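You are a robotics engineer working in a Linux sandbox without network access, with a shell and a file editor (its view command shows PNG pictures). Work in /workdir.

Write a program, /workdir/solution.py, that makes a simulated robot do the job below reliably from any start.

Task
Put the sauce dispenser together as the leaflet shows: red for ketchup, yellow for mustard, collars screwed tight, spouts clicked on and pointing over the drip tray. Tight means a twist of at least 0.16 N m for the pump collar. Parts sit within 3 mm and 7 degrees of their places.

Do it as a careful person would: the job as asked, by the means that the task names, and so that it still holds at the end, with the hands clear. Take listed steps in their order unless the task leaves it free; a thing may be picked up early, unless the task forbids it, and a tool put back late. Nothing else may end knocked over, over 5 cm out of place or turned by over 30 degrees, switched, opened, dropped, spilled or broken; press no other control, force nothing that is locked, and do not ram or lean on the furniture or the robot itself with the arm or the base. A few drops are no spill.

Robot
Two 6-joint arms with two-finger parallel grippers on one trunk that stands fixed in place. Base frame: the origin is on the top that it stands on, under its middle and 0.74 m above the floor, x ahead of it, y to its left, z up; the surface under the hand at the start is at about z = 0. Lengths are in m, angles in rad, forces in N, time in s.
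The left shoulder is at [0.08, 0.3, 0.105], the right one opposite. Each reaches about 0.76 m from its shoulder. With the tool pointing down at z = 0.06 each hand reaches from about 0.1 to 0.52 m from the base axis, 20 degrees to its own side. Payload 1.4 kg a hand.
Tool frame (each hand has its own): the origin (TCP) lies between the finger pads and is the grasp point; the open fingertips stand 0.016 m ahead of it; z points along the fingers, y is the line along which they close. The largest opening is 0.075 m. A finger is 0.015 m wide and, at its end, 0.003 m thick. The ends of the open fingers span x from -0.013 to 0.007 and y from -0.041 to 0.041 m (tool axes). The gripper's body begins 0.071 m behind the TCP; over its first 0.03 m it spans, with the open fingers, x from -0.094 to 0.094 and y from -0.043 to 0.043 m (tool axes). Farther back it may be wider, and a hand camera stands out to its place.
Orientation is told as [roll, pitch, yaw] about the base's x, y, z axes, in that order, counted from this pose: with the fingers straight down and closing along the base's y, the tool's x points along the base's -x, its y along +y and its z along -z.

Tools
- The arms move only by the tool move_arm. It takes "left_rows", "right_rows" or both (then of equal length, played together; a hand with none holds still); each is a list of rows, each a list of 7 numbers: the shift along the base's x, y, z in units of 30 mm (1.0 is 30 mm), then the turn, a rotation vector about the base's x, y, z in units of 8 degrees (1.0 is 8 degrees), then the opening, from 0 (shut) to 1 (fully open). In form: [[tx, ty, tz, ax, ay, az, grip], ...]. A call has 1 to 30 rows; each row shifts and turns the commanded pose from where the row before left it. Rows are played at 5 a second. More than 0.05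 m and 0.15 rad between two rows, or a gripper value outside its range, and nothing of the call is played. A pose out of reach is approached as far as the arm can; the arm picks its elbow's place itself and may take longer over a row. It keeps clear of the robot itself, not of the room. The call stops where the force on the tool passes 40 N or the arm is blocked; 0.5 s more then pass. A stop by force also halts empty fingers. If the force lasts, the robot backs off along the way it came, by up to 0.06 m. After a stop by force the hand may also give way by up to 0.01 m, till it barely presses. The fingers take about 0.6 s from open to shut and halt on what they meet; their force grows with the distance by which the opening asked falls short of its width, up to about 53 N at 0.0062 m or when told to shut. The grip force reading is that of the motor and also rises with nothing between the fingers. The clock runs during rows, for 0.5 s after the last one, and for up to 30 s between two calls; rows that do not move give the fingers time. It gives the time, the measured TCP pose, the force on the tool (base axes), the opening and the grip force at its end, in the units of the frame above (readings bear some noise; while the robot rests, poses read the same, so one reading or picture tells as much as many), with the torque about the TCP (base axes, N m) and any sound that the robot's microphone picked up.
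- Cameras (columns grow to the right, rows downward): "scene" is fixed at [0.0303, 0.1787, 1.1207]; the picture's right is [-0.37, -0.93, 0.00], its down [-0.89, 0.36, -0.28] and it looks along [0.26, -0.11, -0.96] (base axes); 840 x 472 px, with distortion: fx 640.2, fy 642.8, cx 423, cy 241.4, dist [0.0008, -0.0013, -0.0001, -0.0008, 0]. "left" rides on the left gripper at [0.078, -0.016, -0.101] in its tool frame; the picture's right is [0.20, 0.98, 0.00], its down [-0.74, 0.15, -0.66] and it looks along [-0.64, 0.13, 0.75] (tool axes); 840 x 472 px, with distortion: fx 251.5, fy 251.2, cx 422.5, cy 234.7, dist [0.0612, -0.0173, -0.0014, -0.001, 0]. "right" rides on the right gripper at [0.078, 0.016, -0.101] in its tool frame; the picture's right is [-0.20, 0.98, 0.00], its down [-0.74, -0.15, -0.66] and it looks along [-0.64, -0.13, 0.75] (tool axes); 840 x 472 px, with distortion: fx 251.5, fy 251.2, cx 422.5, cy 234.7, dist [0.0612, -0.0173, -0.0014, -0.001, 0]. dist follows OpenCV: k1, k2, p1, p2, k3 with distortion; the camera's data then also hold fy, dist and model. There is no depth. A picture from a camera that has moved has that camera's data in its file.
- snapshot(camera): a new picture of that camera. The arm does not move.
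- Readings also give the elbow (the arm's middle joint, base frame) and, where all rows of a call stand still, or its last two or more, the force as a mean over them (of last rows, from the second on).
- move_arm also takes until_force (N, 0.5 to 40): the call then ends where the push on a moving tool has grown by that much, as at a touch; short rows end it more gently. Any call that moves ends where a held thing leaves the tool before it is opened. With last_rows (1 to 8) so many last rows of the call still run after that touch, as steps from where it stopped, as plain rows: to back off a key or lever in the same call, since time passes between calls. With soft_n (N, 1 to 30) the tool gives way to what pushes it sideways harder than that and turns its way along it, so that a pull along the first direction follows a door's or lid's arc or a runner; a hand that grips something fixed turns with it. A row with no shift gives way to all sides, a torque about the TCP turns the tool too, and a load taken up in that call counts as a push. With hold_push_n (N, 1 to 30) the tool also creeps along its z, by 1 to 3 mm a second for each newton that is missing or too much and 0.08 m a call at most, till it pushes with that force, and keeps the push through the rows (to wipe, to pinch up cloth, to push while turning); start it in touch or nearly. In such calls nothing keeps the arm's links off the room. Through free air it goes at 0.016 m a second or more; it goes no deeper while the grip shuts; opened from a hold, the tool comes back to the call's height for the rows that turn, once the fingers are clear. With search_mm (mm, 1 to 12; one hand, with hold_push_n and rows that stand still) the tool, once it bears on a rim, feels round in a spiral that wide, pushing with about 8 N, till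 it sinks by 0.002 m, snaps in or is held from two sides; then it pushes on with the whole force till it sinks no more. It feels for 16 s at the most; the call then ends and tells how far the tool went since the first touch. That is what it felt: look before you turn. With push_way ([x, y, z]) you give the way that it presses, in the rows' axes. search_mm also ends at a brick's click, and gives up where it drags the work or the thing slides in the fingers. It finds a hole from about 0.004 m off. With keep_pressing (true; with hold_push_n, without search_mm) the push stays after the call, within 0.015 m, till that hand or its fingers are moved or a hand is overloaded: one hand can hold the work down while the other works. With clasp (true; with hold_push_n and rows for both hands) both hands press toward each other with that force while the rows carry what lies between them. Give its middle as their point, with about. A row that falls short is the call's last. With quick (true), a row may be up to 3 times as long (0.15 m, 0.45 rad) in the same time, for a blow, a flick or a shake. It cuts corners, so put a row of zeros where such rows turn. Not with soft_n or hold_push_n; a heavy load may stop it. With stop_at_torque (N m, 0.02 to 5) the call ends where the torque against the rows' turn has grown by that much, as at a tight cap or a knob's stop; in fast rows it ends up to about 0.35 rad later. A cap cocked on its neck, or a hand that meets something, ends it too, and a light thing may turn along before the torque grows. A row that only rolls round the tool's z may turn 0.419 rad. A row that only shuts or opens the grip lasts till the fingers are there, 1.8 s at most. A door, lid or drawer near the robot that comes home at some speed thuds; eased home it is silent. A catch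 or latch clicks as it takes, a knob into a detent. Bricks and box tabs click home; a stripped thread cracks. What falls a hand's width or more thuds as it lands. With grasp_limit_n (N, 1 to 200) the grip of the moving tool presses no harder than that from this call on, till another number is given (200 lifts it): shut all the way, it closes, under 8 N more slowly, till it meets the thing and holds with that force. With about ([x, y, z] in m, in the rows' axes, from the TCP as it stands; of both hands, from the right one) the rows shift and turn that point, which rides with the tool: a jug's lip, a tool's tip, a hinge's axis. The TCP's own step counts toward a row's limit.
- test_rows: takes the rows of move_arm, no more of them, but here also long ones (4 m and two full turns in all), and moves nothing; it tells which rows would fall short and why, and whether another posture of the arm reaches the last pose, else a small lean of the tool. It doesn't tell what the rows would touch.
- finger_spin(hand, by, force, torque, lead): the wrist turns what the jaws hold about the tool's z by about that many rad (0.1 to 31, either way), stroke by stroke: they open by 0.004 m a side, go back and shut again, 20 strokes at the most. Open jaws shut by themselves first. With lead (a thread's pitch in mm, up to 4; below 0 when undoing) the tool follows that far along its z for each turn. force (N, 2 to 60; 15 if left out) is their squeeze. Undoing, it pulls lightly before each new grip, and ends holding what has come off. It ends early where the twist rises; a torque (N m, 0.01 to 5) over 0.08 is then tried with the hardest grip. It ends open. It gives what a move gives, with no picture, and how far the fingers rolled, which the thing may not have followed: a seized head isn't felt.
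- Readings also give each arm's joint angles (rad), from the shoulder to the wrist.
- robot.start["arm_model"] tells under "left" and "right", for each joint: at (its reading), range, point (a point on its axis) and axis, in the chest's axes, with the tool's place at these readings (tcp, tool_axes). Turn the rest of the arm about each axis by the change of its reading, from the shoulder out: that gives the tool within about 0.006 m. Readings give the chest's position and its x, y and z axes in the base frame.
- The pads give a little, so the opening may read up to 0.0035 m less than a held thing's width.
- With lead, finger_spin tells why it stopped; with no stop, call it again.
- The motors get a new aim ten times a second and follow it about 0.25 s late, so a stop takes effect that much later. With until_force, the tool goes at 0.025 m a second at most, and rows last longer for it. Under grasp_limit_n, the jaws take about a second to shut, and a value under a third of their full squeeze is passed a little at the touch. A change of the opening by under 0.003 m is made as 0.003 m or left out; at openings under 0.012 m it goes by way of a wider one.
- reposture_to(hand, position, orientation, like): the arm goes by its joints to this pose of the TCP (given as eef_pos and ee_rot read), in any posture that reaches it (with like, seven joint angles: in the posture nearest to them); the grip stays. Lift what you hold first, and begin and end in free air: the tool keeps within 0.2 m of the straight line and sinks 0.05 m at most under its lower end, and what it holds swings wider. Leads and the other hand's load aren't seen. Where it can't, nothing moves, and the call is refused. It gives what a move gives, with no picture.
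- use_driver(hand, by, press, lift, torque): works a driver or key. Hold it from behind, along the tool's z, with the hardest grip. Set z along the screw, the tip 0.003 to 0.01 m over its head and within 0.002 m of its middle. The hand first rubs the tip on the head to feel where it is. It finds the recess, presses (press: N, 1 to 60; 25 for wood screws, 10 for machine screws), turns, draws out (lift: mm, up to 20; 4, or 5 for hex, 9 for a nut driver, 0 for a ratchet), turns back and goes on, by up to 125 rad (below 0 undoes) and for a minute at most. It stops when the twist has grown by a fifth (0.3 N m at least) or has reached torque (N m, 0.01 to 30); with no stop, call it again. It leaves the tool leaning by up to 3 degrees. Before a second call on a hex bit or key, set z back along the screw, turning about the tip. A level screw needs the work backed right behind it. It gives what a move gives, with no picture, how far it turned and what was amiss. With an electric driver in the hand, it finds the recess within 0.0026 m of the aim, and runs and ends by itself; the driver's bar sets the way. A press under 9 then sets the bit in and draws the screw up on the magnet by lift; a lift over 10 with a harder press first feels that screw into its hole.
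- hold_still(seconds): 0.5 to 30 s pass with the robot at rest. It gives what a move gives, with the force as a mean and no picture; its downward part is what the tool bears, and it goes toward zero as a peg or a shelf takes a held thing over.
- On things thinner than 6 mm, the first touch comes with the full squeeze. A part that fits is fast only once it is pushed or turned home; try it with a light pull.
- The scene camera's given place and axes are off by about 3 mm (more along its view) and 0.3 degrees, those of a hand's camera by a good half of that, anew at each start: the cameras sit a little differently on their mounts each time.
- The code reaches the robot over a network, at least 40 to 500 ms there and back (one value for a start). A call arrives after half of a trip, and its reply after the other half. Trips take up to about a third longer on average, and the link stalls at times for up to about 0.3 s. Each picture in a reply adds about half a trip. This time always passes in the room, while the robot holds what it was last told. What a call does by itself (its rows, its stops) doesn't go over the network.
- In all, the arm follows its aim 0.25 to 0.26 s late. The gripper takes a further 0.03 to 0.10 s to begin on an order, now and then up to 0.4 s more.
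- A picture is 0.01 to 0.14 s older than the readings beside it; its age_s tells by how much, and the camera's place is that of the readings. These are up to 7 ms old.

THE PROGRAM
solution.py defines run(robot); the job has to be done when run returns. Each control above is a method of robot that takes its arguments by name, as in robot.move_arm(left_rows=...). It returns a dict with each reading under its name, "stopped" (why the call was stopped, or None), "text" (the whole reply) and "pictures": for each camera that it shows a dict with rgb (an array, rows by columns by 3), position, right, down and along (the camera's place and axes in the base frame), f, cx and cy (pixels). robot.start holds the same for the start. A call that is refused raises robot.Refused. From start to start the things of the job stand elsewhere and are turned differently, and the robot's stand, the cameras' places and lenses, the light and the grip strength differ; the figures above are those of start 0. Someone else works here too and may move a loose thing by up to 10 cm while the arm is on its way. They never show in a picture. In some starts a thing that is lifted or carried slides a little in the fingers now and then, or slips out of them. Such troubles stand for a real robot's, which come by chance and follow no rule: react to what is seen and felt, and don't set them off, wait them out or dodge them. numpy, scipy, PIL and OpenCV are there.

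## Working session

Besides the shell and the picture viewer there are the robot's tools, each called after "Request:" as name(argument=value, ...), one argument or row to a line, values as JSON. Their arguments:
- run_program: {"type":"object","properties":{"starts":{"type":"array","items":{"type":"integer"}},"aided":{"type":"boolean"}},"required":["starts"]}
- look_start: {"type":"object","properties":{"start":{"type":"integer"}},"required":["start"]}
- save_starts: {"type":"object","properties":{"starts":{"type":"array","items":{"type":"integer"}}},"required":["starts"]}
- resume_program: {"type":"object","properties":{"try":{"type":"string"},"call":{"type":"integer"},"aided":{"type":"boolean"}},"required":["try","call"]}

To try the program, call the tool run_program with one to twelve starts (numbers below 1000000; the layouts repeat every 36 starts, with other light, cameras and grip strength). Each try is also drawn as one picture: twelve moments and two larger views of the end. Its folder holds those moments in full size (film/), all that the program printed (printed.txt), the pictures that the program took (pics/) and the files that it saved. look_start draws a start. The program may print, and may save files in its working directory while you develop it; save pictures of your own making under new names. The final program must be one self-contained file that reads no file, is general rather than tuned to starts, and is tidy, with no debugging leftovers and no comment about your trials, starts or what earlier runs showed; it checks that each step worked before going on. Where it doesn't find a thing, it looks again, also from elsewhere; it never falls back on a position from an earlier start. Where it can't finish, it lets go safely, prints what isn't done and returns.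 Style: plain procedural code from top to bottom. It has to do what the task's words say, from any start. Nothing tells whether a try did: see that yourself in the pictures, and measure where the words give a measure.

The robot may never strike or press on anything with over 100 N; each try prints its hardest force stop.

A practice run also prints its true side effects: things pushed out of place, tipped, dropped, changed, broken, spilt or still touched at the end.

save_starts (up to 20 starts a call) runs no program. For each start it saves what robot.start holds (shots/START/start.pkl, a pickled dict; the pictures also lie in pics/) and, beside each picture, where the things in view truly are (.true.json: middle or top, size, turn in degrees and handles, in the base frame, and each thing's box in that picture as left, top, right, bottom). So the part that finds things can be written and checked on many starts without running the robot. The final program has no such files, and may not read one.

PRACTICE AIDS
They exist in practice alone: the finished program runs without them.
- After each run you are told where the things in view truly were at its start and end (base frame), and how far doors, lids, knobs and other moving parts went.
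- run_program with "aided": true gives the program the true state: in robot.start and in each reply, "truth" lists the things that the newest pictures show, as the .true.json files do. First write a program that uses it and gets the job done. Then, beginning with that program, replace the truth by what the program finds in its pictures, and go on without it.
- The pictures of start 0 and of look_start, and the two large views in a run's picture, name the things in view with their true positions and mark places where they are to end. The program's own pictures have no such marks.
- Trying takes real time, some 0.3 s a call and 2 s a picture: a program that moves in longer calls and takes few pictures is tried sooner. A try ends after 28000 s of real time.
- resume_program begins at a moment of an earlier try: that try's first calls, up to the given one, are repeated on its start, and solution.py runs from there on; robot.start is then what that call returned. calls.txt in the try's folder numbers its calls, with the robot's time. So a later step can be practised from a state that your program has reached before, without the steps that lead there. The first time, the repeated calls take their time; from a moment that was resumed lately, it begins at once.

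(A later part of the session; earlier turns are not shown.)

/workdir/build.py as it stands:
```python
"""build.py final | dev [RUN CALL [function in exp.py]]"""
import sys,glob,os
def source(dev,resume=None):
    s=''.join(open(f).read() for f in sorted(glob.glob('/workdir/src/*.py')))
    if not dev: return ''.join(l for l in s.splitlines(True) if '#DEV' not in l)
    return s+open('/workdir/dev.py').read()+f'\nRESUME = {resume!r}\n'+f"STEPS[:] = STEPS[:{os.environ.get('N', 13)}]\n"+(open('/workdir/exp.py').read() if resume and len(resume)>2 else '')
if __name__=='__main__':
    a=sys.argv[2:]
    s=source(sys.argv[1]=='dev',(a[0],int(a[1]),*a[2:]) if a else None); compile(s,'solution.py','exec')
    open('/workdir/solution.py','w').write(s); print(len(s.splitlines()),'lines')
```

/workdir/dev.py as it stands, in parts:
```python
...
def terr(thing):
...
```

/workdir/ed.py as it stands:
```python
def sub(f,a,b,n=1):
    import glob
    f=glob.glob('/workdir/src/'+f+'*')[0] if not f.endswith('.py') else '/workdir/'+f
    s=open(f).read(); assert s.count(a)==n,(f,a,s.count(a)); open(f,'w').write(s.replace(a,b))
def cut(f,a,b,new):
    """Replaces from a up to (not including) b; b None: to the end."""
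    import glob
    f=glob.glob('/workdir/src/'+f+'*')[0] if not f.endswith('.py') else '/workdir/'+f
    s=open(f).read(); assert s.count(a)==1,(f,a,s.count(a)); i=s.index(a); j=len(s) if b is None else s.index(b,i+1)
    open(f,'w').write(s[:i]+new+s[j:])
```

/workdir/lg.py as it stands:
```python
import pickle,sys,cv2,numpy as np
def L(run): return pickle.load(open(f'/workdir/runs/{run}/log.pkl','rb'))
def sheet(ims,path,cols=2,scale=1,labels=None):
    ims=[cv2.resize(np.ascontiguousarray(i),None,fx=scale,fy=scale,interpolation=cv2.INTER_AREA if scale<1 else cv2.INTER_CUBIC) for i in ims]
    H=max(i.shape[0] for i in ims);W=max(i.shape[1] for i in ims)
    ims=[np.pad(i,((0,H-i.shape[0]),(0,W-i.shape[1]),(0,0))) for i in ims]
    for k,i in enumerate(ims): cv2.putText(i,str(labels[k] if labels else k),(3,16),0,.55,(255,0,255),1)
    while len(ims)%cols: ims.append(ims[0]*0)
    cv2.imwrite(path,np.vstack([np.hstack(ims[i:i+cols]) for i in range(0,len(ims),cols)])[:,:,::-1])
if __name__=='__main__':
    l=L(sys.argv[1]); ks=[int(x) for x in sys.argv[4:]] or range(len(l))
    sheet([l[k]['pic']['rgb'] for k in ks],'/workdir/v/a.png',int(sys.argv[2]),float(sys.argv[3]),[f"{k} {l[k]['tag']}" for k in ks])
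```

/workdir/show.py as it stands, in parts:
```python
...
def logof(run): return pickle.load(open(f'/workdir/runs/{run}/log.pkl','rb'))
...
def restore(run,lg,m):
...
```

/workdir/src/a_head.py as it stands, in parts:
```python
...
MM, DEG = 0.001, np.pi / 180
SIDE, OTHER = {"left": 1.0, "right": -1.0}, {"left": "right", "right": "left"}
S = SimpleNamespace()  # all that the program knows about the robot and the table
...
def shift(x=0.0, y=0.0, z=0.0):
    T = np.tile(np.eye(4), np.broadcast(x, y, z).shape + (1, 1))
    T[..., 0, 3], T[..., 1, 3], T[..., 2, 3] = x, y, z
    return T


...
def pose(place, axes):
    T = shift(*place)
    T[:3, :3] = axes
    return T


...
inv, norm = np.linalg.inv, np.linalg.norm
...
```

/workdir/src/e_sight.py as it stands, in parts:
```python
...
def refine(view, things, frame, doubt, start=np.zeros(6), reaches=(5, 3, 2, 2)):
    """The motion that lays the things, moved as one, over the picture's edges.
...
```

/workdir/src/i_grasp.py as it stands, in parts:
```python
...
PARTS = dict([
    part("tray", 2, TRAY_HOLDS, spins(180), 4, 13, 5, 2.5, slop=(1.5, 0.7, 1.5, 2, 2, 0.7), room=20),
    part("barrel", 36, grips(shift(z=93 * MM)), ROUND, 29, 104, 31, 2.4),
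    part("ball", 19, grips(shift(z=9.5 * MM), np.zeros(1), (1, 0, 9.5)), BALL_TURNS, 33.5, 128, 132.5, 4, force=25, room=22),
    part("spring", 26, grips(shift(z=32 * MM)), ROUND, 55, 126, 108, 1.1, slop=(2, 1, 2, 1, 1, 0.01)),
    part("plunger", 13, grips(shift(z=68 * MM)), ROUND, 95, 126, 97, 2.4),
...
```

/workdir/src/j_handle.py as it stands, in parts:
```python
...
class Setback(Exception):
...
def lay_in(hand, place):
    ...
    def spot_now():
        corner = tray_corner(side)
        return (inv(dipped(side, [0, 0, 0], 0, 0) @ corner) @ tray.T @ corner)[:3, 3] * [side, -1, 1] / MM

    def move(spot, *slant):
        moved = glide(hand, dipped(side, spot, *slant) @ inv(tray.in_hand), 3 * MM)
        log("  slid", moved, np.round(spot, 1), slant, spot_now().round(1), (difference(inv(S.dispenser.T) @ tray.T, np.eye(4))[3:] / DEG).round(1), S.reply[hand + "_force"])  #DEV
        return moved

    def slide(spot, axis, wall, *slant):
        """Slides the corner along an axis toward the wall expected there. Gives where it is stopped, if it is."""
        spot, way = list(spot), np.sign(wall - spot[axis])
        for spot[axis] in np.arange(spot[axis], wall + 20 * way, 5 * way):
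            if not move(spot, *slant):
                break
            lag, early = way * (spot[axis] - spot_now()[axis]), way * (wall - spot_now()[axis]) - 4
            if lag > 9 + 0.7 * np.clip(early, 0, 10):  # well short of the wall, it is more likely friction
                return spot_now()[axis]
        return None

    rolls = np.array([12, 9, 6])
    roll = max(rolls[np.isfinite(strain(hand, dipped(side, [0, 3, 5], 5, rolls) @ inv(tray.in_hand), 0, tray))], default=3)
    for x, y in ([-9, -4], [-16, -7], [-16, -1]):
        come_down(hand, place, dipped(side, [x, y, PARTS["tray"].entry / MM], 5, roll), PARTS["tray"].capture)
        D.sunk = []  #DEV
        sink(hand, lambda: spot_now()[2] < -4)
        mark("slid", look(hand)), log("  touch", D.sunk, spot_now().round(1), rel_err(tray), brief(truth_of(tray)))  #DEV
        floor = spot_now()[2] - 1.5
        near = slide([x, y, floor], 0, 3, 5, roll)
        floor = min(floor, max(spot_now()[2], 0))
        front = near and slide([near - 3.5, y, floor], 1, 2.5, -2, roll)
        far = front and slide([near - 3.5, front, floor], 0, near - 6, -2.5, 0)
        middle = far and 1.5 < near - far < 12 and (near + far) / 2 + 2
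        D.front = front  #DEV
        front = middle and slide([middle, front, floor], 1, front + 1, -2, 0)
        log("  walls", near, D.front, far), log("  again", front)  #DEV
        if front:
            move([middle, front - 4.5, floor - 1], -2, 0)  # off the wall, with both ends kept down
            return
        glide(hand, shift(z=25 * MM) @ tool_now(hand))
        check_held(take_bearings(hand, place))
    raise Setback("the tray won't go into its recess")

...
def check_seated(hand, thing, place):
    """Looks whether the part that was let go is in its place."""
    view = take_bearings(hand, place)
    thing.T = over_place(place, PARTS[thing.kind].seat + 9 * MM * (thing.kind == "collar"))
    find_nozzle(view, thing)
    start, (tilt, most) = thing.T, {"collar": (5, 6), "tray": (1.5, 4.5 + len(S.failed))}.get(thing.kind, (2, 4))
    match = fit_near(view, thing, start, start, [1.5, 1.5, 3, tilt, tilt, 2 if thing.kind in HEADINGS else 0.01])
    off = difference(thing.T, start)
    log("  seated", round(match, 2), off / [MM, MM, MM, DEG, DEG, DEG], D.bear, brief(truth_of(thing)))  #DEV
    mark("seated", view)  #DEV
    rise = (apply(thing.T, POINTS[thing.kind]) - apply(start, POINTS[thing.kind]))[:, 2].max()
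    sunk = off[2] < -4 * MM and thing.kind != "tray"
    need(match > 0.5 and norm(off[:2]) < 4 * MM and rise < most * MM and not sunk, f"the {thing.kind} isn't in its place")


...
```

```bash
cd /workdir && awk -F'[[ ]' '$2>=134 && $2<=169' runs/047_start96/dbg.txt | cut -c1-260; python3 show.py 047_start96; sed -n 358,418p src/j_handle.py
```

```text
[134 250s]   seated 0.95 [-0.602  0.53   3.971 -0.452 -0.135 -0.047] bear 0.77 [-0.848 -1.319  0.235 -0.037 -0.019 -0.145] ('drip tray', [0.241, 0.136, 0.015], -117.0, 0, [0.004, 0.026])
[134 250s] SETBACK the tray isn't in its place
[135 250s] PICK tray left 2.14 tilt 3 3 at [0.242 0.139] to [0.243 0.138 0.005] 
[139 259s]   loose tray 0.67 0.67 [-0.065  1.134  2.203] err [0.2 3.9 7.4 0.1]
[143 263s]   loose tray 0.74 0.74 [0.554 2.06  0.826] err [0.2 5.4 8.2 0.9]
[148 268s]   miss [-0.178 -0.304 -0.357]
[151 270s]   lifted 1.8 held 0.40 0.57 [-0.535 -0.356 -0.562 -0.94   1.406  0.117] err [-0.6  5.6  5.2  0.5]
[153 273s]     slid? 0.44 0.64 [ 0.253  1.014 -0.814  0.884 -0.426 -0.044]
[159 277s]   lined 1 2 0.6 bear 0.80 [-1.204 -2.828  0.73  -0.447  0.113 -0.097] held 0.56 0.57 [-0.023 -0.072 -0.243 -0.508  0.172 -0.087] rel (array([0.5, 5. , 2.3]), 19)
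[169 286s]   touch [48.4, 47.5, 47.0, 43.2, 41.2, 39.3, 39.2, 39.1] [-11.8  -6.6   6. ] (array([-1.3,  4.1,  7.2]), 11) ('drip tray', [0.243, 0.123, 0.023], -117.0, 11, [0.004, 0.042])
9:scene 14:scene 0:survey 9:survey 14:survey 17:survey 20:survey 23:survey 28:survey 31:survey 34:survey 39:survey 42:survey 45:survey 48:survey 51:survey 56:survey 59:survey 62:survey 65:survey 68:survey 75:loose 80:loose 86:held 89:high 101:hover 112:slid 134:seated 139:loose 143:loose 151:held 153:high 159:hover 169:slid 189:seated
        mouth[:2, 3] = apply(fitted("plunger", place).T, POINTS["plunger"].max(0) * [0, 0, 1])[:2]
    return mouth


def sinking_slope(hand):
    """The way that the held part's foot takes when the shoulder alone moves, for each unit of height."""
    arc = jacobian(hand, S.held[hand].in_hand[:3, 3])[:3, 1]
    return arc / arc[2]


def line_up(hand, place, goal, capture):
    """Brings the held part to a little over the goal, from where the shoulder alone will take it there."""
    thing = S.held[hand]
    tilt, spin = {"tray": (0.03, 0.06), "spout": (0.015, 0.03)}.get(thing.kind, (0.015, 0.003))
    within = np.clip(0.35 * capture, 0.45 * MM, 1 * MM)

    def state():
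        slope, weights = sinking_slope(hand), np.diag([1, 1, 0.2, tilt, tilt, spin])
        weights[:2, 2] = -slope[:2]
        over = shift(*slope * 4.5 * MM) @ goal
        error = weights @ difference(over, thing.T)
        return over, weights, max(norm(error[:2]) / within, norm(error[2:]) / (0.9 * MM))

    trims = 0  #DEV
    for looks in range(8):
        view = take_bearings(hand, place)
        if thing.kind not in SHINY:
            check_held(view)
        if state()[2] < 1 + 0.1 * looks:
            break
        S.synced[hand] &= looks % 3 != 2
        for _ in range(4):
            over, weights, miss = state()
            if miss < 0.9:
                break
            trims += 1  #DEV
            if norm(over[:3, 3] - thing.T[:3, 3]) > 8 * MM:
                glide(hand, over @ inv(thing.in_hand))
            else:
                trim(hand, over @ inv(thing.in_hand), thing.in_hand[:3, 3], weights)
    mark("hover", view)  #DEV
    log("  lined", looks, trims, round(state()[2], 1), D.bear, D.held, "rel", rel_err(thing))  #DEV
    need(holding(hand), f"the {thing.kind} slipped out of the fingers")
    need(state()[2] < 3, f"the {thing.kind} can't be lined up")


def search(hand, width):
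    """Feels round in a spiral till the held part sinks into its hole."""
    take_readings(S.robot.move_arm(**{hand + "_rows": [[0.0] * 6 + [S.grip[hand]]] * 5}, hold_push_n=5, search_mm=width, push_way=[0, 0, -1]))
    S.command, S.synced = dict(S.q), dict.fromkeys(SIDE, False)


def come_down(hand, place, goal, capture):
    """Takes the held part straight over the goal and lines it up there."""
    thing = S.held[hand]
    if thing.kind == "collar":
        settle(hand, shift(z=thing.T[2, 3] - goal[2, 3]) @ goal @ inv(thing.in_hand), 3 * MM)
    glide(hand, shift(z=9 * MM) @ goal @ inv(thing.in_hand))
    line_up(hand, place, goal, capture)
```

```bash
cd /workdir && python3 show.py 047_start96 134 139 -s 2 -c 1 -g 1.3 -z 100,0,740,300
```

```text
(no output)
```

View /workdir/v/a.png

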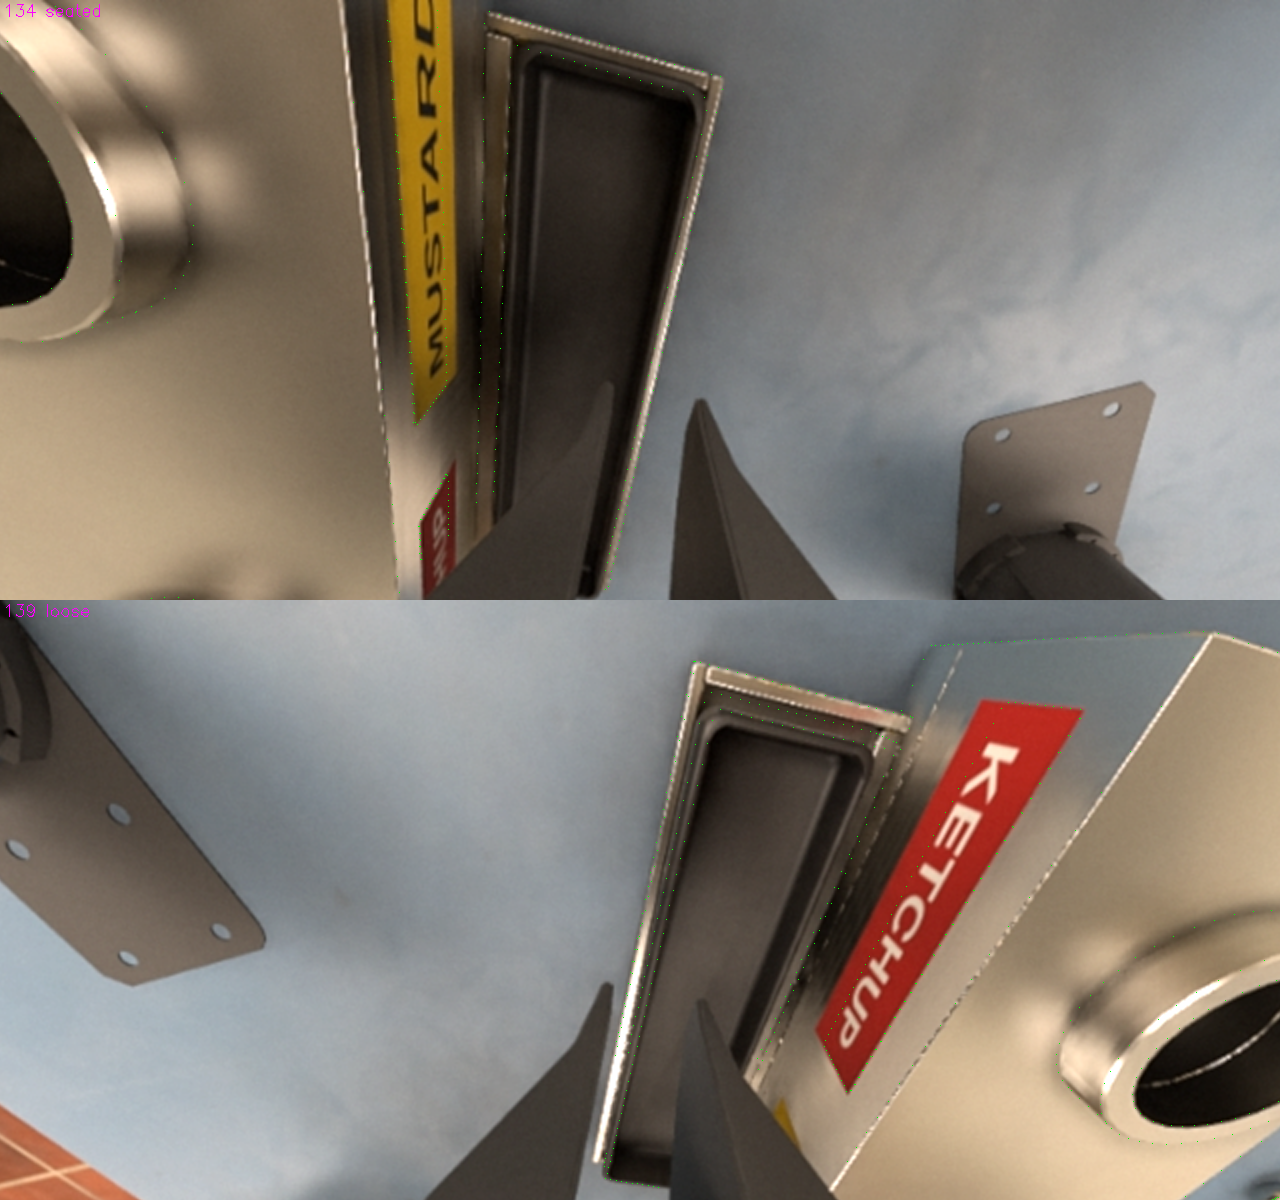

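```bash
cd /workdir && cat > t12.py <<'E'
"""in-hand fit of the tray with line-of-sight restarts"""
from show import *
import sys
for run in sys.argv[1:]:
    run=os.path.basename(run); lg=logof(run)
    for m in lg['views']:
        if m['tag'] not in('held',): continue
        v=restore(run,lg,m); tray=next((t for t in S.things if t.kind=='tray' and t.state=='held'),None)
        if not tray: continue
        S.held={h:None for h in SIDE}; S.held[v.camera]=tray
        tr=[t for t in m['truth'] or [] if t['name']=='drip tray']
        if not tr: continue
        tool=tray.T@inv(tray.in_hand); along=np.cross(tool[:3,1],tray.T[:3,2])
        grip=pose(tool[:3,3],np.array([along,tool[:3,1],np.cross(along,tool[:3,1])]).T/[norm(along),1,norm(along)])
        sight=tool[:3,:3]@(S.mount[v.camera][:3,3]*[1,0,1]); sight/=norm(sight); B=tray.T; o=[]
        for d in (0,-8,-4,4,8):
            tray.T=shift(*sight*d*MM)@B
            motion,match=refine(v,[tray],grip,PARTS['tray'].slop,reaches=(7,4,2,2))
            T=motion@tray.T; o.append('%.2f %4.1f'%(match,(T[:3,3]-B[:3,3])@sight/MM))
        tray.T=B
        print(run[:3],run[9:],m['n'],' | '.join(o),np.round(terr(tray),1))
E
python3 t12.py runs/047_* runs/046_* runs/045_*
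```

```text
047 101 84 0.64 -0.9 | 0.72 -8.1 | 0.77 -2.4 | 0.69  1.4 | 0.37  7.7 [-2.  -1.7  2.2 -0.8]
047 102 84 0.64  0.2 | 0.51 -7.7 | 0.67 -2.7 | 0.64  1.0 | 0.31  7.4 [-1.9 -5.5  1.6 -0.8]
047 102 111 0.72 -0.1 | 0.65 -7.5 | 0.79 -3.4 | 0.43  3.1 | 0.34  6.9 [-2.1 -1.8  2.2 -0.5]
047 106 84 0.67 -0.3 | 0.21 -7.9 | 0.69 -2.9 | 0.47  2.9 | 0.37  6.1 [-3.3  2.9  1.8 -0.2]
047 106 110 0.90  0.2 | 0.90 -8.1 | 0.62 -3.4 | 0.89  3.5 | 0.56  6.6 [-5.  -2.6  1.5 -0.1]
047 43 121 0.80  0.6 | 0.83 -7.7 | 0.68 -3.9 | 0.83  3.8 | 0.74  8.0 [-6.1  1.2  2.5 -0.1]
047 43 153 0.64  1.2 | 0.30 -7.7 | 0.55 -2.4 | 0.73  2.5 | 0.62  7.5 [-3.2 -6.4  1.3 -0.1]
047 70 80 0.72 -0.9 | 0.36 -6.8 | 0.72 -2.8 | 0.56  2.0 | 0.27  8.0 [-1.   3.7  0.7 -0.3]
047 70 108 0.92  0.3 | 0.90 -8.5 | 0.81 -4.4 | 0.92  2.2 | 0.64  6.0 [-1.5 -1.1  2.2  0.6]
047 70 168 0.82  0.2 | 0.76 -7.6 | 0.77 -4.7 | 0.84  2.9 | 0.58  7.9 [ 0.4  4.5  4.1 -0.1]
047 74 78 0.88 -0.7 | 0.56 -7.2 | 0.79 -3.1 | 0.74  2.3 | 0.72  5.9 [-3.5  5.3  0.9  0.6]
047 96 86 0.89  0.8 | 0.69 -7.5 | 0.67 -3.0 | 0.89  2.2 | 0.62  6.8 [-1.4  0.2  1.7 -0.4]
047 96 151 0.57 -0.8 | 0.61 -8.3 | 0.48 -4.7 | 0.45  3.8 | 0.28  8.2 [0.3 6.3 5.4 0.4]
047 98 86 0.87  0.7 | 0.92 -6.4 | 0.82 -4.7 | 0.68  2.3 | 0.37  7.7 [ 3.  -1.6  1.3  0.1]
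047 99 85 0.63 -0.2 | 0.42 -6.8 | 0.59 -2.8 | 0.40  3.1 | 0.12  8.2 [1.  0.7 0.7 0.2]
046 106 82 0.58 -0.8 | 0.60 -5.5 | 0.73 -2.7 | 0.33  2.3 | 0.34  8.4 [-5.4  2.8  1.6 -0.2]
046 106 104 0.92  0.1 | 0.78 -8.6 | 0.66 -3.9 | 0.88  2.6 | 0.61  5.6 [-3.6 -1.6  1.1  0.2]
046 109 84 0.90 -0.7 | 0.92 -7.3 | 0.94 -4.5 | 0.87  1.0 | 0.22  7.9 [ 0.6 -6.7  2.1 -0.5]
046 43 153 0.85  0.4 | 0.81 -7.9 | 0.65 -3.8 | 0.77  3.5 | 0.63  8.0 [-7.7  2.9  2.2 -0.6]
046 43 181 0.85  0.7 | 0.38 -7.4 | 0.52 -2.8 | 0.70  3.7 | 0.58  7.1 [-1.3 -5.4  0.9 -0.5]
046 87 87 0.43 -0.7 | 0.55 -8.9 | 0.63 -5.1 | 0.35  4.4 | 0.33  8.0 [-3.2 -0.7  1.1 -0.4]
046 92 84 0.76 -0.1 | 0.61 -5.7 | 0.91 -2.0 | 0.64  3.3 | 0.36  6.2 [-1.3  2.3  0.8 -0.2]
046 93 82 0.61 -0.8 | 0.78 -6.2 | 0.73 -3.6 | 0.52  2.2 | 0.21  7.5 [-1.4 -0.7  1.4  0.1]
046 94 88 0.67 -0.7 | 0.51 -6.4 | 0.62 -3.3 | 0.66  2.9 | 0.45  6.9 [ 3.2 -1.2  1.6  0.1]
046 95 82 0.68 -1.7 | 0.65 -8.4 | 0.56 -4.5 | 0.36  3.8 | 0.31  8.3 [-1.8  4.   0.8 -0. ]
046 96 83 0.83 -1.1 | 0.79 -7.3 | 0.72 -4.7 | 0.67  1.7 | 0.23  7.8 [-2.5  0.8  1.3 -0.7]
045 106 82 0.79 -1.4 | 0.44 -7.0 | 0.68 -3.2 | 0.42  2.3 | 0.28  7.9 [-4.1  2.6  1.1 -0. ]
045 106 110 0.75  0.9 | 0.63 -6.6 | 0.56 -3.0 | 0.80  3.7 | 0.68  7.2 [-4.5 -3.4  1.3  0. ]
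045 109 115 0.37 -1.5 | 0.64 -7.7 | 0.67 -4.5 | 0.41  3.9 | 0.38  7.8 [ 1.2 -2.4  1.8 -0.1]
045 109 143 0.74  0.3 | 0.34 -7.4 | 0.65 -2.5 | 0.51  2.9 | 0.31  7.0 [-0.6 -4.   1.4  0.2]
045 109 292 0.77 -1.4 | 0.77 -7.7 | 0.87 -4.4 | 0.66  1.8 | 0.15  8.2 [-2.9 -5.8  0.5 -0.5]
045 82 83 0.89 -0.6 | 0.85 -7.3 | 0.74 -3.9 | 0.87  1.4 | 0.29  7.9 [-0.4 -0.9  1.3 -0.2]
045 85 157 0.56  0.1 | 0.55 -7.1 | 0.57 -4.5 | 0.70  2.7 | 0.44  6.4 [-0.2  3.2  1.3 -0.2]
045 86 84 0.69  1.1 | 0.44 -7.4 | 0.77 -3.4 | 0.57  2.7 | 0.38  8.1 [-2.  -4.9  2.1 -0.6]
045 87 82 0.33  0.0 | 0.29 -7.3 | 0.27 -3.9 | 0.41  3.8 | 0.41  7.2 [-3.1  2.6  0.4 -0.7]
045 87 258 0.67 -1.2 | 0.45 -7.7 | 0.59 -3.2 | 0.61  2.7 | 0.23  7.8 [-1.7  1.3  0.8  0.2]
045 87 400 0.76 -1.5 | 0.51 -7.4 | 0.74 -2.8 | 0.63  2.4 | 0.47  6.7 [-1.6 -2.1  1.1 -0. ]
045 87 527 0.67 -0.5 | 0.45 -7.1 | 0.60 -2.4 | 0.50  2.9 | 0.38  7.0 [-0.9 -3.1  1.1 -0.3]
045 87 688 0.62  0.0 | 0.56 -7.0 | 0.61 -3.0 | 0.60  2.0 | 0.28  8.3 [-3.8  0.6  1.7  0. ]
045 87 715 0.76 -0.5 | 0.41 -7.0 | 0.56 -4.0 | 0.70  2.9 | 0.56  5.8 [-1.   3.5  1.6 -0.1]
045 89 84 0.59 -0.8 | 0.65 -6.6 | 0.60 -2.9 | 0.35  3.4 | 0.24  8.2 [-1.8  0.4  2.   0.1]
045 90 87 0.87 -0.5 | 0.91 -7.5 | 0.78 -2.2 | 0.46  2.4 | 0.35  7.8 [-0.7 -1.   1.6 -0.4]
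045 91 82 0.84 -0.6 | 0.74 -8.1 | 0.57 -3.4 | 0.63  3.7 | 0.42  7.9 [-2.6 -1.9  1.5  0.1]
```

```bash
cd /workdir && cat > e.py <<'E'
from ed import *
cut('j_','    def slide(spot, axis, wall, *slant):','    rolls = np.array','''    def slide(spot, axis, wall, *slant):
        """Slides the corner along an axis toward the wall expected there. Gives where it is stopped, if it is."""
        nonlocal floor
        way = np.sign(wall - spot[axis])
        for spot[axis] in np.arange(spot[axis], wall + 20 * way, 5 * way):
            before = spot_now()
            if not move([*spot, floor], *slant):
                break
            now, pressing = spot_now(), S.reply[hand + "_force"][2] > 4.5
            if pressing:  # friction would pass for a wall
                floor = max(floor, min(floor + 3, now[2] - 2.5))
            lag, early, gain = way * (np.array([spot[axis], wall - 4 * way, before[axis]]) - now[axis])
            if lag > 9 + 0.7 * np.clip(early, 0, 10) + 4 * pressing and gain > -2:
                return now[axis]
        return None

''')
sub('j_','slide([x, y, floor], 0','slide([x, y], 0')
sub('j_','slide([near - 3.5, y, floor], 1','slide([near - 3.5, y], 1')
sub('j_','slide([near - 3.5, front, floor], 0','slide([near - 3.5, front], 0')
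sub('j_','slide([middle, front, floor], 1, front + 1, -2, 0)','slide([middle, front], 1, max(front + 1, 4), -2, 0)')
sub('j_','(near + far) / 2 + 2','(near + far) / 2 + 0.5')
sub('j_','"tray": (1.5, 4.5 + len(S.failed))','"tray": (1.5, 9)')
E
python3 e.py && N=1 python3 build.py dev && sed -n 476,535p src/j_handle.py
```

```text
2736 lines
def lay_in(hand, place):
    """Dips the tray's corner by the fingers into the recess, and lays the tray down from there, feeling for the walls.

    It is in once walls stop it at both ends and at the front.
    """
    tray = S.held[hand]
    side = np.sign(inv(tray.in_hand)[0, 3])

    def spot_now():
        corner = tray_corner(side)
        return (inv(dipped(side, [0, 0, 0], 0, 0) @ corner) @ tray.T @ corner)[:3, 3] * [side, -1, 1] / MM

    def move(spot, *slant):
        moved = glide(hand, dipped(side, spot, *slant) @ inv(tray.in_hand), 3 * MM)
        log("  slid", moved, np.round(spot, 1), slant, spot_now().round(1), (difference(inv(S.dispenser.T) @ tray.T, np.eye(4))[3:] / DEG).round(1), S.reply[hand + "_force"])  #DEV
        return moved

    def slide(spot, axis, wall, *slant):
        """Slides the corner along an axis toward the wall expected there. Gives where it is stopped, if it is."""
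        nonlocal floor
        way = np.sign(wall - spot[axis])
        for spot[axis] in np.arange(spot[axis], wall + 20 * way, 5 * way):
            before = spot_now()
            if not move([*spot, floor], *slant):
                break
            now, pressing = spot_now(), S.reply[hand + "_force"][2] > 4.5
            if pressing:  # friction would pass for a wall
                floor = max(floor, min(floor + 3, now[2] - 2.5))
            lag, early, gain = way * (np.array([spot[axis], wall - 4 * way, before[axis]]) - now[axis])
            if lag > 9 + 0.7 * np.clip(early, 0, 10) + 4 * pressing and gain > -2:
                return now[axis]
        return None

    rolls = np.array([12, 9, 6])
    roll = max(rolls[np.isfinite(strain(hand, dipped(side, [0, 3, 5], 5, rolls) @ inv(tray.in_hand), 0, tray))], default=3)
    for x, y in ([-9, -4], [-16, -7], [-16, -1]):
        come_down(hand, place, dipped(side, [x, y, PARTS["tray"].entry / MM], 5, roll), PARTS["tray"].capture)
        D.sunk = []  #DEV
        sink(hand, lambda: spot_now()[2] < -4)
        mark("slid", look(hand)), log("  touch", D.sunk, spot_now().round(1), rel_err(tray), brief(truth_of(tray)))  #DEV
        floor = spot_now()[2] - 1.5
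        near = slide([x, y], 0, 3, 5, roll)
        floor = min(floor, max(spot_now()[2], 0))
        front = near and slide([near - 3.5, y], 1, 2.5, -2, roll)
        far = front and slide([near - 3.5, front], 0, near - 6, -2.5, 0)
        middle = far and 1.5 < near - far < 12 and (near + far) / 2 + 0.5
        D.front = front  #DEV
        front = middle and slide([middle, front], 1, max(front + 1, 4), -2, 0)
        log("  walls", near, D.front, far), log("  again", front)  #DEV
        if front:
            move([middle, front - 4.5, floor - 1], -2, 0)  # off the wall, with both ends kept down
            return
        glide(hand, shift(z=25 * MM) @ tool_now(hand))
        check_held(take_bearings(hand, place))
    raise Setback("the tray won't go into its recess")


def lean_back(hand, seat, in_hand):
    """Leans a fitted spout back before it is let go: its weight rights the rod from there, but not from a lean to the front."""
    for _ in range(2):
```

Request:
run_program(
  starts=[96,103,104,105,107,108,110,111,112],
  aided=true,
)

```text
start 96: the program ran to its end; ended at 233 s after 127 calls; force stops 0; side effects: none; picture: runs/048_start96/film.png
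truly, at the start (base frame, m): sauce dispenser middle [0.289, 0.114, 0.052], turned -117.0 degrees; drip tray middle [0.525, 0.34, 0.011], turned -102.0 degrees; pump barrel middle [0.434, 0.304, 0.049], turned -69.0 degrees; valve ball middle [0.553, 0.128, 0.01], turned -35.0 degrees; pump spring middle [0.356, 0.568, 0.02], turned 94.0 degrees; pump plunger middle [0.385, -0.141, 0.04], turned 65.0 degrees; pump barrel middle [0.312, -0.087, 0.049], turned -150.0 degrees; valve ball middle [0.513, -0.07, 0.01], turned -97.0 degrees; pump spring middle [0.579, -0.018, 0.02], turned -149.0 degrees; pump plunger middle [0.334, 0.289, 0.04], turned -28.0 degrees; pump collar middle [0.424, 0.456, 0.02], turned -155.0 degrees; pump collar middle [0.59, -0.178, 0.02], turned -67.0 degrees; pump spout middle [0.475, 0.073, 0.015], turned 163.0 degrees; ball rest middle [0.48, -0.16, 0.007], turned -90.0 degrees; leaflet middle [0.713, 0.171, 0.133], turned -91.0 degrees; yellow mustard refill middle [0.73, -0.5, 0.13], turned -85.0 degrees
truly, at the end (base frame, m): sauce dispenser middle [0.289, 0.114, 0.052], turned -117.0 degrees; drip tray middle [0.242, 0.138, 0.015], turned -117.0 degrees; pump barrel middle [0.434, 0.304, 0.049], turned -69.0 degrees; valve ball middle [0.553, 0.128, 0.01], turned -35.0 degrees; pump spring middle [0.356, 0.568, 0.02], turned 94.0 degrees; pump plunger middle [0.385, -0.141, 0.04], turned 65.0 degrees; pump barrel middle [0.312, -0.087, 0.049], turned -150.0 degrees; valve ball middle [0.513, -0.07, 0.01], turned -97.0 degrees; pump spring middle [0.579, -0.018, 0.02], turned -149.0 degrees; pump plunger middle [0.334, 0.289, 0.04], turned -28.0 degrees; pump collar middle [0.424, 0.456, 0.02], turned -155.0 degrees; pump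 spout middle [0.161, 0.36, 0.015], turned -82.0 degrees; pump collar middle [0.59, -0.178, 0.02], turned -67.0 degrees; pump spout middle [0.475, 0.073, 0.015], turned 163.0 degrees
The dispenser is put together.

start 103: the program ran to its end; ended at 265 s after 130 calls; force stops 0; side effects: none; picture: runs/048_start103/film.png
truly, at the start (base frame, m): sauce dispenser middle [0.232, 0.162, 0.052], turned -179.0 degrees; drip tray middle [0.441, 0.279, 0.011], turned 73.0 degrees; pump barrel middle [0.511, 0.484, 0.049], turned 63.0 degrees; valve ball middle [0.407, -0.09, 0.01], turned 89.0 degrees; pump spring middle [0.433, 0.122, 0.02], turned 156.0 degrees; pump plunger middle [0.25, 0.003, 0.04], turned 6.0 degrees; pump barrel middle [0.327, -0.033, 0.049], turned 59.0 degrees; valve ball middle [0.539, 0.091, 0.01], turned 118.0 degrees; pump spring middle [0.446, 0.061, 0.02], turned -146.0 degrees; pump plunger middle [0.269, 0.29, 0.04], turned 6.0 degrees; pump collar middle [0.295, 0.56, 0.02], turned -11.0 degrees; pump spout middle [0.29, 0.388, 0.015], turned 17.0 degrees; pump collar middle [0.462, -0.312, 0.02], turned 109.0 degrees; pump spout middle [0.265, -0.247, 0.015], turned 150.0 degrees; ball rest middle [0.48, -0.16, 0.007], turned -90.0 degrees; leaflet middle [0.712, 0.053, 0.133], turned -91.0 degrees
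truly, at the end (base frame, m): sauce dispenser middle [0.232, 0.162, 0.052], turned -179.0 degrees; drip tray middle [0.23, 0.214, 0.015], turned 0.0 degrees; pump barrel middle [0.511, 0.484, 0.049], turned 63.0 degrees; valve ball middle [0.407, -0.09, 0.01], turned 89.0 degrees; pump spring middle [0.433, 0.122, 0.02], turned 156.0 degrees; pump plunger middle [0.25, 0.003, 0.04], turned 6.0 degrees; pump barrel middle [0.327, -0.033, 0.049], turned 59.0 degrees; valve ball middle [0.539, 0.091, 0.01], turned 118.0 degrees; pump spring middle [0.446, 0.061, 0.02], turned -146.0 degrees; pump plunger middle [0.269, 0.29, 0.04], turned 6.0 degrees; pump collar middle [0.295, 0.56, 0.02], turned -11.0 degrees; pump spout middle [0.29, 0.388, 0.015], turned 17.0 degrees; pump collar middle [0.462, -0.312, 0.02], turned 109.0 degrees; pump spout middle [0.265, -0.247, 0.015], turned 150.0 degrees
The dispenser is put together.

start 104: the program ran to its end; ended at 240 s after 128 calls; force stops 0; side effects: none; picture: runs/048_start104/film.png
truly, at the start (base frame, m): sauce dispenser middle [0.2, 0.045, 0.052], turned 13.0 degrees; drip tray middle [0.502, 0.451, 0.011], turned -32.0 degrees; pump barrel middle [0.49, 0.24, 0.049], turned -101.0 degrees; valve ball middle [0.469, -0.054, 0.01], turned -156.0 degrees; pump spring middle [0.466, 0.345, 0.02], turned -61.0 degrees; pump plunger middle [0.269, -0.103, 0.04], turned -44.0 degrees; pump barrel middle [0.397, -0.024, 0.049], turned -135.0 degrees; valve ball middle [0.547, -0.329, 0.01], turned 135.0 degrees; pump spring middle [0.342, -0.107, 0.02], turned -134.0 degrees; pump plunger middle [0.423, 0.173, 0.04], turned -125.0 degrees; pump collar middle [0.365, 0.242, 0.02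], turned -82.0 degrees; pump spout middle [0.492, 0.063, 0.015], turned 41.0 degrees; pump collar middle [0.357, -0.221, 0.02], turned 119.0 degrees; pump spout middle [0.553, -0.135, 0.015], turned 171.0 degrees; ball rest middle [0.48, -0.26, 0.007], turned -90.0 degrees; leaflet middle [0.704, 0.086, 0.133], turned -93.0 degrees
truly, at the end (base frame, m): sauce dispenser middle [0.2, 0.045, 0.052], turned 13.0 degrees; drip tray middle [0.212, -0.006, 0.015], turned 13.0 degrees; pump barrel middle [0.49, 0.24, 0.049], turned -101.0 degrees; valve ball middle [0.469, -0.054, 0.01], turned -156.0 degrees; pump spring middle [0.466, 0.345, 0.02], turned -61.0 degrees; pump plunger middle [0.269, -0.103, 0.04], turned -44.0 degrees; pump barrel middle [0.397, -0.024, 0.049], turned -135.0 degrees; valve ball middle [0.547, -0.329, 0.01], turned 135.0 degrees; pump spring middle [0.342, -0.107, 0.02], turned -134.0 degrees; pump plunger middle [0.423, 0.173, 0.04], turned -125.0 degrees; pump collar middle [0.365, 0.242, 0.02], turned -82.0 degrees; pump spout middle [0.492, 0.063, 0.015], turned 41.0 degrees; pump collar middle [0.357, -0.221, 0.02], turned 119.0 degrees; pump spout middle [0.553, -0.135, 0.015], turned 171.0 degrees
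The dispenser is put together.

start 105: the program ran to its end; ended at 323 s after 153 calls; force stops 0; side effects: none; picture: runs/048_start105/film.png
truly, at the start (base frame, m): sauce dispenser middle [0.232, 0.063, 0.052], turned -45.0 degrees; drip tray middle [0.271, 0.208, 0.011], turned 136.0 degrees; pump barrel middle [0.112, -0.075, 0.049], turned -149.0 degrees; valve ball middle [0.56, 0.016, 0.01], turned -69.0 degrees; pump spring middle [0.426, 0.124, 0.02], turned 42.0 degrees; pump plunger middle [0.395, -0.109, 0.04], turned -12.0 degrees; pump barrel middle [0.323, -0.124, 0.049], turned 44.0 degrees; valve ball middle [0.595, -0.169, 0.01], turned -177.0 degrees; pump spring middle [0.402, -0.002, 0.02], turned -94.0 degrees; pump plunger middle [0.1, 0.02, 0.04], turned -173.0 degrees; pump collar middle [0.158, 0.369, 0.02], turned -172.0 degrees; pump spout middle [-0.072, 0.082, 0.015], turned 98.0 degrees; pump collar middle [0.445, -0.185, 0.02], turned 76.0 degrees; pump spout middle [0.475, 0.074, 0.015], turned 159.0 degrees; leaflet middle [0.473, 0.317, 0.133], turned -44.0 degrees; ball rest middle [0.523, -0.057, 0.007], turned -45.0 degrees
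truly, at the end (base frame, m): sauce dispenser middle [0.232, 0.063, 0.052], turned -45.0 degrees; drip tray middle [0.194, 0.026, 0.015], turned 135.0 degrees; pump barrel middle [0.112, -0.075, 0.049], turned -149.0 degrees; valve ball middle [0.56, 0.016, 0.01], turned -69.0 degrees; pump spring middle [0.426, 0.124, 0.02], turned 42.0 degrees; pump plunger middle [0.395, -0.109, 0.04], turned -12.0 degrees; pump barrel middle [0.323, -0.124, 0.049], turned 44.0 degrees; valve ball middle [0.595, -0.169, 0.01], turned -177.0 degrees; pump spring middle [0.402, -0.002, 0.02], turned -94.0 degrees; pump plunger middle [0.1, 0.02, 0.04], turned -173.0 degrees; pump collar middle [0.158, 0.369, 0.02], turned -172.0 degrees; pump spout middle [-0.072, 0.082, 0.015], turned 98.0 degrees; pump collar middle [0.445, -0.185, 0.02], turned 76.0 degrees; pump spout middle [0.475, 0.074, 0.015], turned 159.0 degrees; leaflet middle [0.473, 0.317, 0.133], turned -44.0 degrees; utensil crock middle [0.078, 0.757, 0.085], turned -49.0 degrees
The dispenser is put together.

start 107: the program ran to its end; ended at 275 s after 152 calls; force stops 0; side effects: none; picture: runs/048_start107/film.png
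truly, at the start (base frame, m): sauce dispenser middle [0.374, 0.132, 0.052], turned -50.0 degrees; drip tray middle [0.553, 0.165, 0.011], turned -91.0 degrees; pump barrel middle [0.292, 0.515, 0.049], turned -45.0 degrees; valve ball middle [0.479, -0.2, 0.024], turned -3.0 degrees; pump spring middle [0.196, 0.205, 0.02], turned -134.0 degrees; pump plunger middle [0.206, -0.103, 0.04], turned -172.0 degrees; pump barrel middle [0.402, -0.089, 0.049], turned -76.0 degrees; valve ball middle [0.531, -0.137, 0.01], turned -78.0 degrees; pump spring middle [0.545, -0.032, 0.02], turned 166.0 degrees; pump plunger middle [0.612, 0.44, 0.04], turned 168.0 degrees; pump collar middle [0.414, 0.477, 0.02], turned -91.0 degrees; pump spout middle [0.385, 0.354, 0.015], turned -18.0 degrees; pump collar middle [0.443, -0.283, 0.02], turned -60.0 degrees; pump spout middle [0.304, -0.183, 0.015], turned -105.0 degrees; ball rest middle [0.471, -0.157, 0.007], turned -89.0 degrees; leaflet middle [0.71, 0.104, 0.133], turned -94.0 degrees
truly, at the end (base frame, m): sauce dispenser middle [0.374, 0.132, 0.052], turned -50.0 degrees; drip tray middle [0.334, 0.097, 0.015], turned -50.0 degrees; pump barrel middle [0.292, 0.515, 0.049], turned -45.0 degrees; valve ball middle [0.479, -0.2, 0.024], turned -3.0 degrees; pump spring middle [0.196, 0.205, 0.02], turned -134.0 degrees; pump plunger middle [0.206, -0.103, 0.04], turned -172.0 degrees; pump barrel middle [0.402, -0.089, 0.049], turned -76.0 degrees; valve ball middle [0.531, -0.137, 0.01], turned -78.0 degrees; pump spring middle [0.545, -0.032, 0.02], turned 166.0 degrees; pump plunger middle [0.612, 0.44, 0.04], turned 168.0 degrees; pump collar middle [0.414, 0.477, 0.02], turned -91.0 degrees; pump spout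 middle [0.385, 0.354, 0.015], turned -18.0 degrees; pump collar middle [0.443, -0.283, 0.02], turned -60.0 degrees; pump spout middle [0.304, -0.183, 0.015], turned -105.0 degrees
The dispenser is put together.

start 108: the program ran to its end; ended at 323 s after 162 calls; force stops 0; side effects: none; picture: runs/048_start108/film.png
truly, at the start (base frame, m): sauce dispenser middle [0.396, 0.134, 0.052], turned 85.0 degrees; drip tray middle [0.473, 0.344, 0.011], turned -3.0 degrees; pump barrel middle [0.54, 0.259, 0.049], turned -147.0 degrees; valve ball middle [0.519, 0.075, 0.01], turned -111.0 degrees; pump spring middle [0.258, 0.087, 0.02], turned -92.0 degrees; pump plunger middle [0.524, -0.046, 0.04], turned 95.0 degrees; pump barrel middle [0.305, -0.194, 0.049], turned 51.0 degrees; valve ball middle [0.395, -0.306, 0.01], turned -9.0 degrees; pump spring middle [0.187, -0.01, 0.02], turned 145.0 degrees; pump plunger middle [0.517, 0.028, 0.04], turned 177.0 degrees; pump collar middle [0.331, 0.485, 0.02], turned -11.0 degrees; pump spout middle [0.174, 0.399, 0.015], turned 13.0 degrees; pump collar middle [0.388, -0.233, 0.02], turned -86.0 degrees; pump spout middle [0.507, -0.301, 0.015], turned 32.0 degrees; ball rest middle [0.48, -0.16, 0.007], turned -90.0 degrees; leaflet middle [0.695, 0.19, 0.133], turned -91.0 degrees
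truly, at the end (base frame, m): sauce dispenser middle [0.396, 0.134, 0.052], turned 85.0 degrees; drip tray middle [0.449, 0.132, 0.015], turned -95.0 degrees; pump barrel middle [0.54, 0.259, 0.049], turned -147.0 degrees; valve ball middle [0.519, 0.075, 0.01], turned -111.0 degrees; pump spring middle [0.258, 0.087, 0.02], turned -92.0 degrees; pump plunger middle [0.524, -0.046, 0.04], turned 95.0 degrees; pump barrel middle [0.305, -0.194, 0.049], turned 51.0 degrees; valve ball middle [0.395, -0.306, 0.01], turned -9.0 degrees; pump spring middle [0.187, -0.01, 0.02], turned 145.0 degrees; pump plunger middle [0.517, 0.028, 0.04], turned 177.0 degrees; pump collar middle [0.331, 0.485, 0.02], turned -11.0 degrees; pump spout middle [0.174, 0.399, 0.015], turned 13.0 degrees; pump collar middle [0.388, -0.233, 0.02], turned -86.0 degrees; pump spout middle [0.507, -0.301, 0.015], turned 32.0 degrees
Setback: the tray slipped out of the fingers
The dispenser is put together.

start 110: the program ran to its end; ended at 656 s after 414 calls; force stops 0; side effects: none; picture: runs/048_start110/film.png
truly, at the start (base frame, m): sauce dispenser middle [0.273, 0.333, 0.052], turned -92.0 degrees; drip tray middle [0.326, 0.67, 0.011], turned 89.0 degrees; pump barrel middle [0.428, 0.368, 0.049], turned 97.0 degrees; valve ball middle [0.385, -0.064, 0.01], turned 117.0 degrees; pump spring middle [0.29, 0.519, 0.02], turned -116.0 degrees; pump barrel middle [0.47, -0.003, 0.049], turned -79.0 degrees; valve ball middle [0.28, 0.135, 0.01], turned -170.0 degrees; pump spring middle [0.402, 0.237, 0.02], turned 176.0 degrees; pump plunger middle [0.371, 0.514, 0.04], turned -26.0 degrees; pump collar middle [0.025, 0.561, 0.02], turned 24.0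 degrees; pump spout middle [0.091, 0.704, 0.015], turned -69.0 degrees; pump collar middle [0.313, -0.066, 0.02], turned 34.0 degrees; pump spout middle [0.073, 0.146, 0.015], turned -114.0 degrees; leaflet middle [0.623, 0.328, 0.133], turned -90.0 degrees; yellow mustard refill middle [0.63, -0.3, 0.13], turned -85.0 degrees; ball rest middle [0.38, 0.04, 0.007], turned -90.0 degrees
truly, at the end (base frame, m): sauce dispenser middle [0.273, 0.333, 0.052], turned -92.0 degrees; drip tray middle [0.221, 0.335, 0.015], turned 88.0 degrees; pump barrel middle [0.428, 0.368, 0.049], turned 97.0 degrees; valve ball middle [0.385, -0.064, 0.01], turned 117.0 degrees; pump spring middle [0.29, 0.519, 0.02], turned -116.0 degrees; pump barrel middle [0.47, -0.003, 0.049], turned -79.0 degrees; pump spring middle [0.402, 0.237, 0.02], turned 176.0 degrees; pump plunger middle [0.371, 0.514, 0.04], turned -26.0 degrees; pump collar middle [0.025, 0.561, 0.02], turned 24.0 degrees; pump spout middle [0.091, 0.704, 0.015], turned -69.0 degrees; pump collar middle [0.313, -0.066, 0.02], turned 34.0 degrees; pump spout middle [0.073, 0.146, 0.015], turned -114.0 degrees
Setback: the tray won't go into its recess
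Setback: the tray won't go into its recess
The dispenser is put together.

start 111: the program ran to its end; ended at 560 s after 340 calls; force stops 0; side effects: none; picture: runs/048_start111/film.png
truly, at the start (base frame, m): sauce dispenser middle [0.468, 0.114, 0.052], turned 135.0 degrees; drip tray middle [0.696, 0.244, 0.011], turned -137.0 degrees; pump barrel middle [0.61, 0.36, 0.049], turned 60.0 degrees; valve ball middle [0.276, -0.041, 0.01], turned 154.0 degrees; pump spring middle [0.376, 0.408, 0.02], turned 8.0 degrees; pump plunger middle [0.583, -0.019, 0.04], turned 33.0 degrees; pump barrel middle [0.242, 0.033, 0.049], turned 67.0 degrees; valve ball middle [0.441, -0.086, 0.01], turned -147.0 degrees; pump spring middle [0.367, 0.293, 0.02], turned -178.0 degrees; pump plunger middle [0.781, 0.179, 0.04], turned 106.0 degrees; pump collar middle [0.719, 0.394, 0.02], turned -127.0 degrees; pump spout middle [0.527, 0.309, 0.015], turned 69.0 degrees; pump collar middle [0.172, -0.11, 0.02], turned 6.0 degrees; pump spout middle [0.306, -0.327, 0.015], turned -79.0 degrees; ball rest middle [0.297, -0.17, 0.007], turned -135.0 degrees; yellow mustard refill middle [0.233, -0.587, 0.13], turned -130.0 degrees
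truly, at the end (base frame, m): sauce dispenser middle [0.468, 0.114, 0.052], turned 135.0 degrees; drip tray middle [0.507, 0.15, 0.015], turned -45.0 degrees; pump barrel middle [0.61, 0.36, 0.049], turned 60.0 degrees; valve ball middle [0.276, -0.041, 0.01], turned 154.0 degrees; pump spring middle [0.376, 0.408, 0.02], turned 8.0 degrees; pump plunger middle [0.583, -0.019, 0.04], turned 33.0 degrees; pump barrel middle [0.242, 0.033, 0.049], turned 67.0 degrees; valve ball middle [0.441, -0.086, 0.01], turned -147.0 degrees; pump spring middle [0.367, 0.293, 0.02], turned -178.0 degrees; pump plunger middle [0.781, 0.179, 0.04], turned 106.0 degrees; pump collar middle [0.719, 0.394, 0.02], turned -127.0 degrees; pump spout middle [0.527, 0.309, 0.015], turned 69.0 degrees; pump collar middle [0.172, -0.11, 0.02], turned 6.0 degrees; pump spout middle [0.306, -0.327, 0.015], turned -79.0 degrees; yellow mustard refill middle [0.233, -0.587, 0.13], turned -130.0 degrees; ball rest middle [0.297, -0.17, 0.007], turned -135.0 degrees
Setback: the tray has been moved
Setback: the tray won't go into its recess
The dispenser is put together.

start 112: the program ran to its end; ended at 249 s after 127 calls; force stops 0; side effects: none; picture: runs/048_start112/film.png
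truly, at the start (base frame, m): sauce dispenser middle [0.359, 0.026, 0.052], turned -93.0 degrees; drip tray middle [0.475, 0.422, 0.011], turned -91.0 degrees; pump barrel middle [0.441, 0.235, 0.049], turned -127.0 degrees; valve ball middle [0.373, -0.232, 0.01], turned -28.0 degrees; pump spring middle [0.549, 0.047, 0.02], turned -149.0 degrees; pump plunger middle [0.45, -0.137, 0.04], turned 153.0 degrees; pump barrel middle [0.299, -0.163, 0.049], turned 106.0 degrees; valve ball middle [0.566, -0.321, 0.01], turned 70.0 degrees; pump spring middle [0.554, -0.049, 0.02], turned 123.0 degrees; pump plunger middle [0.572, 0.335, 0.04], turned -34.0 degrees; pump collar middle [0.308, 0.418, 0.02], turned -39.0 degrees; pump spout middle [0.27, 0.228, 0.015], turned -89.0 degrees; pump collar middle [0.336, -0.305, 0.02], turned 110.0 degrees; pump spout middle [0.193, 0.017, 0.015], turned 180.0 degrees; ball rest middle [0.48, -0.26, 0.007], turned -90.0 degrees; leaflet middle [0.705, 0.012, 0.133], turned -90.0 degrees
truly, at the end (base frame, m): sauce dispenser middle [0.359, 0.026, 0.052], turned -93.0 degrees; drip tray middle [0.306, 0.027, 0.015], turned 87.0 degrees; pump barrel middle [0.441, 0.235, 0.049], turned -127.0 degrees; valve ball middle [0.373, -0.232, 0.01], turned -28.0 degrees; pump spring middle [0.549, 0.047, 0.02], turned -149.0 degrees; pump plunger middle [0.45, -0.137, 0.04], turned 153.0 degrees; pump barrel middle [0.299, -0.163, 0.049], turned 106.0 degrees; valve ball middle [0.566, -0.321, 0.01], turned 70.0 degrees; pump spring middle [0.554, -0.049, 0.02], turned 123.0 degrees; pump plunger middle [0.572, 0.335, 0.04], turned -34.0 degrees; pump collar middle [0.308, 0.418, 0.02], turned -39.0 degrees; pump spout middle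 [0.27, 0.228, 0.015], turned -89.0 degrees; pump collar middle [0.336, -0.305, 0.02], turned 110.0 degrees; pump spout middle [0.193, 0.017, 0.015], turned 180.0 degrees
The dispenser is put together.
```

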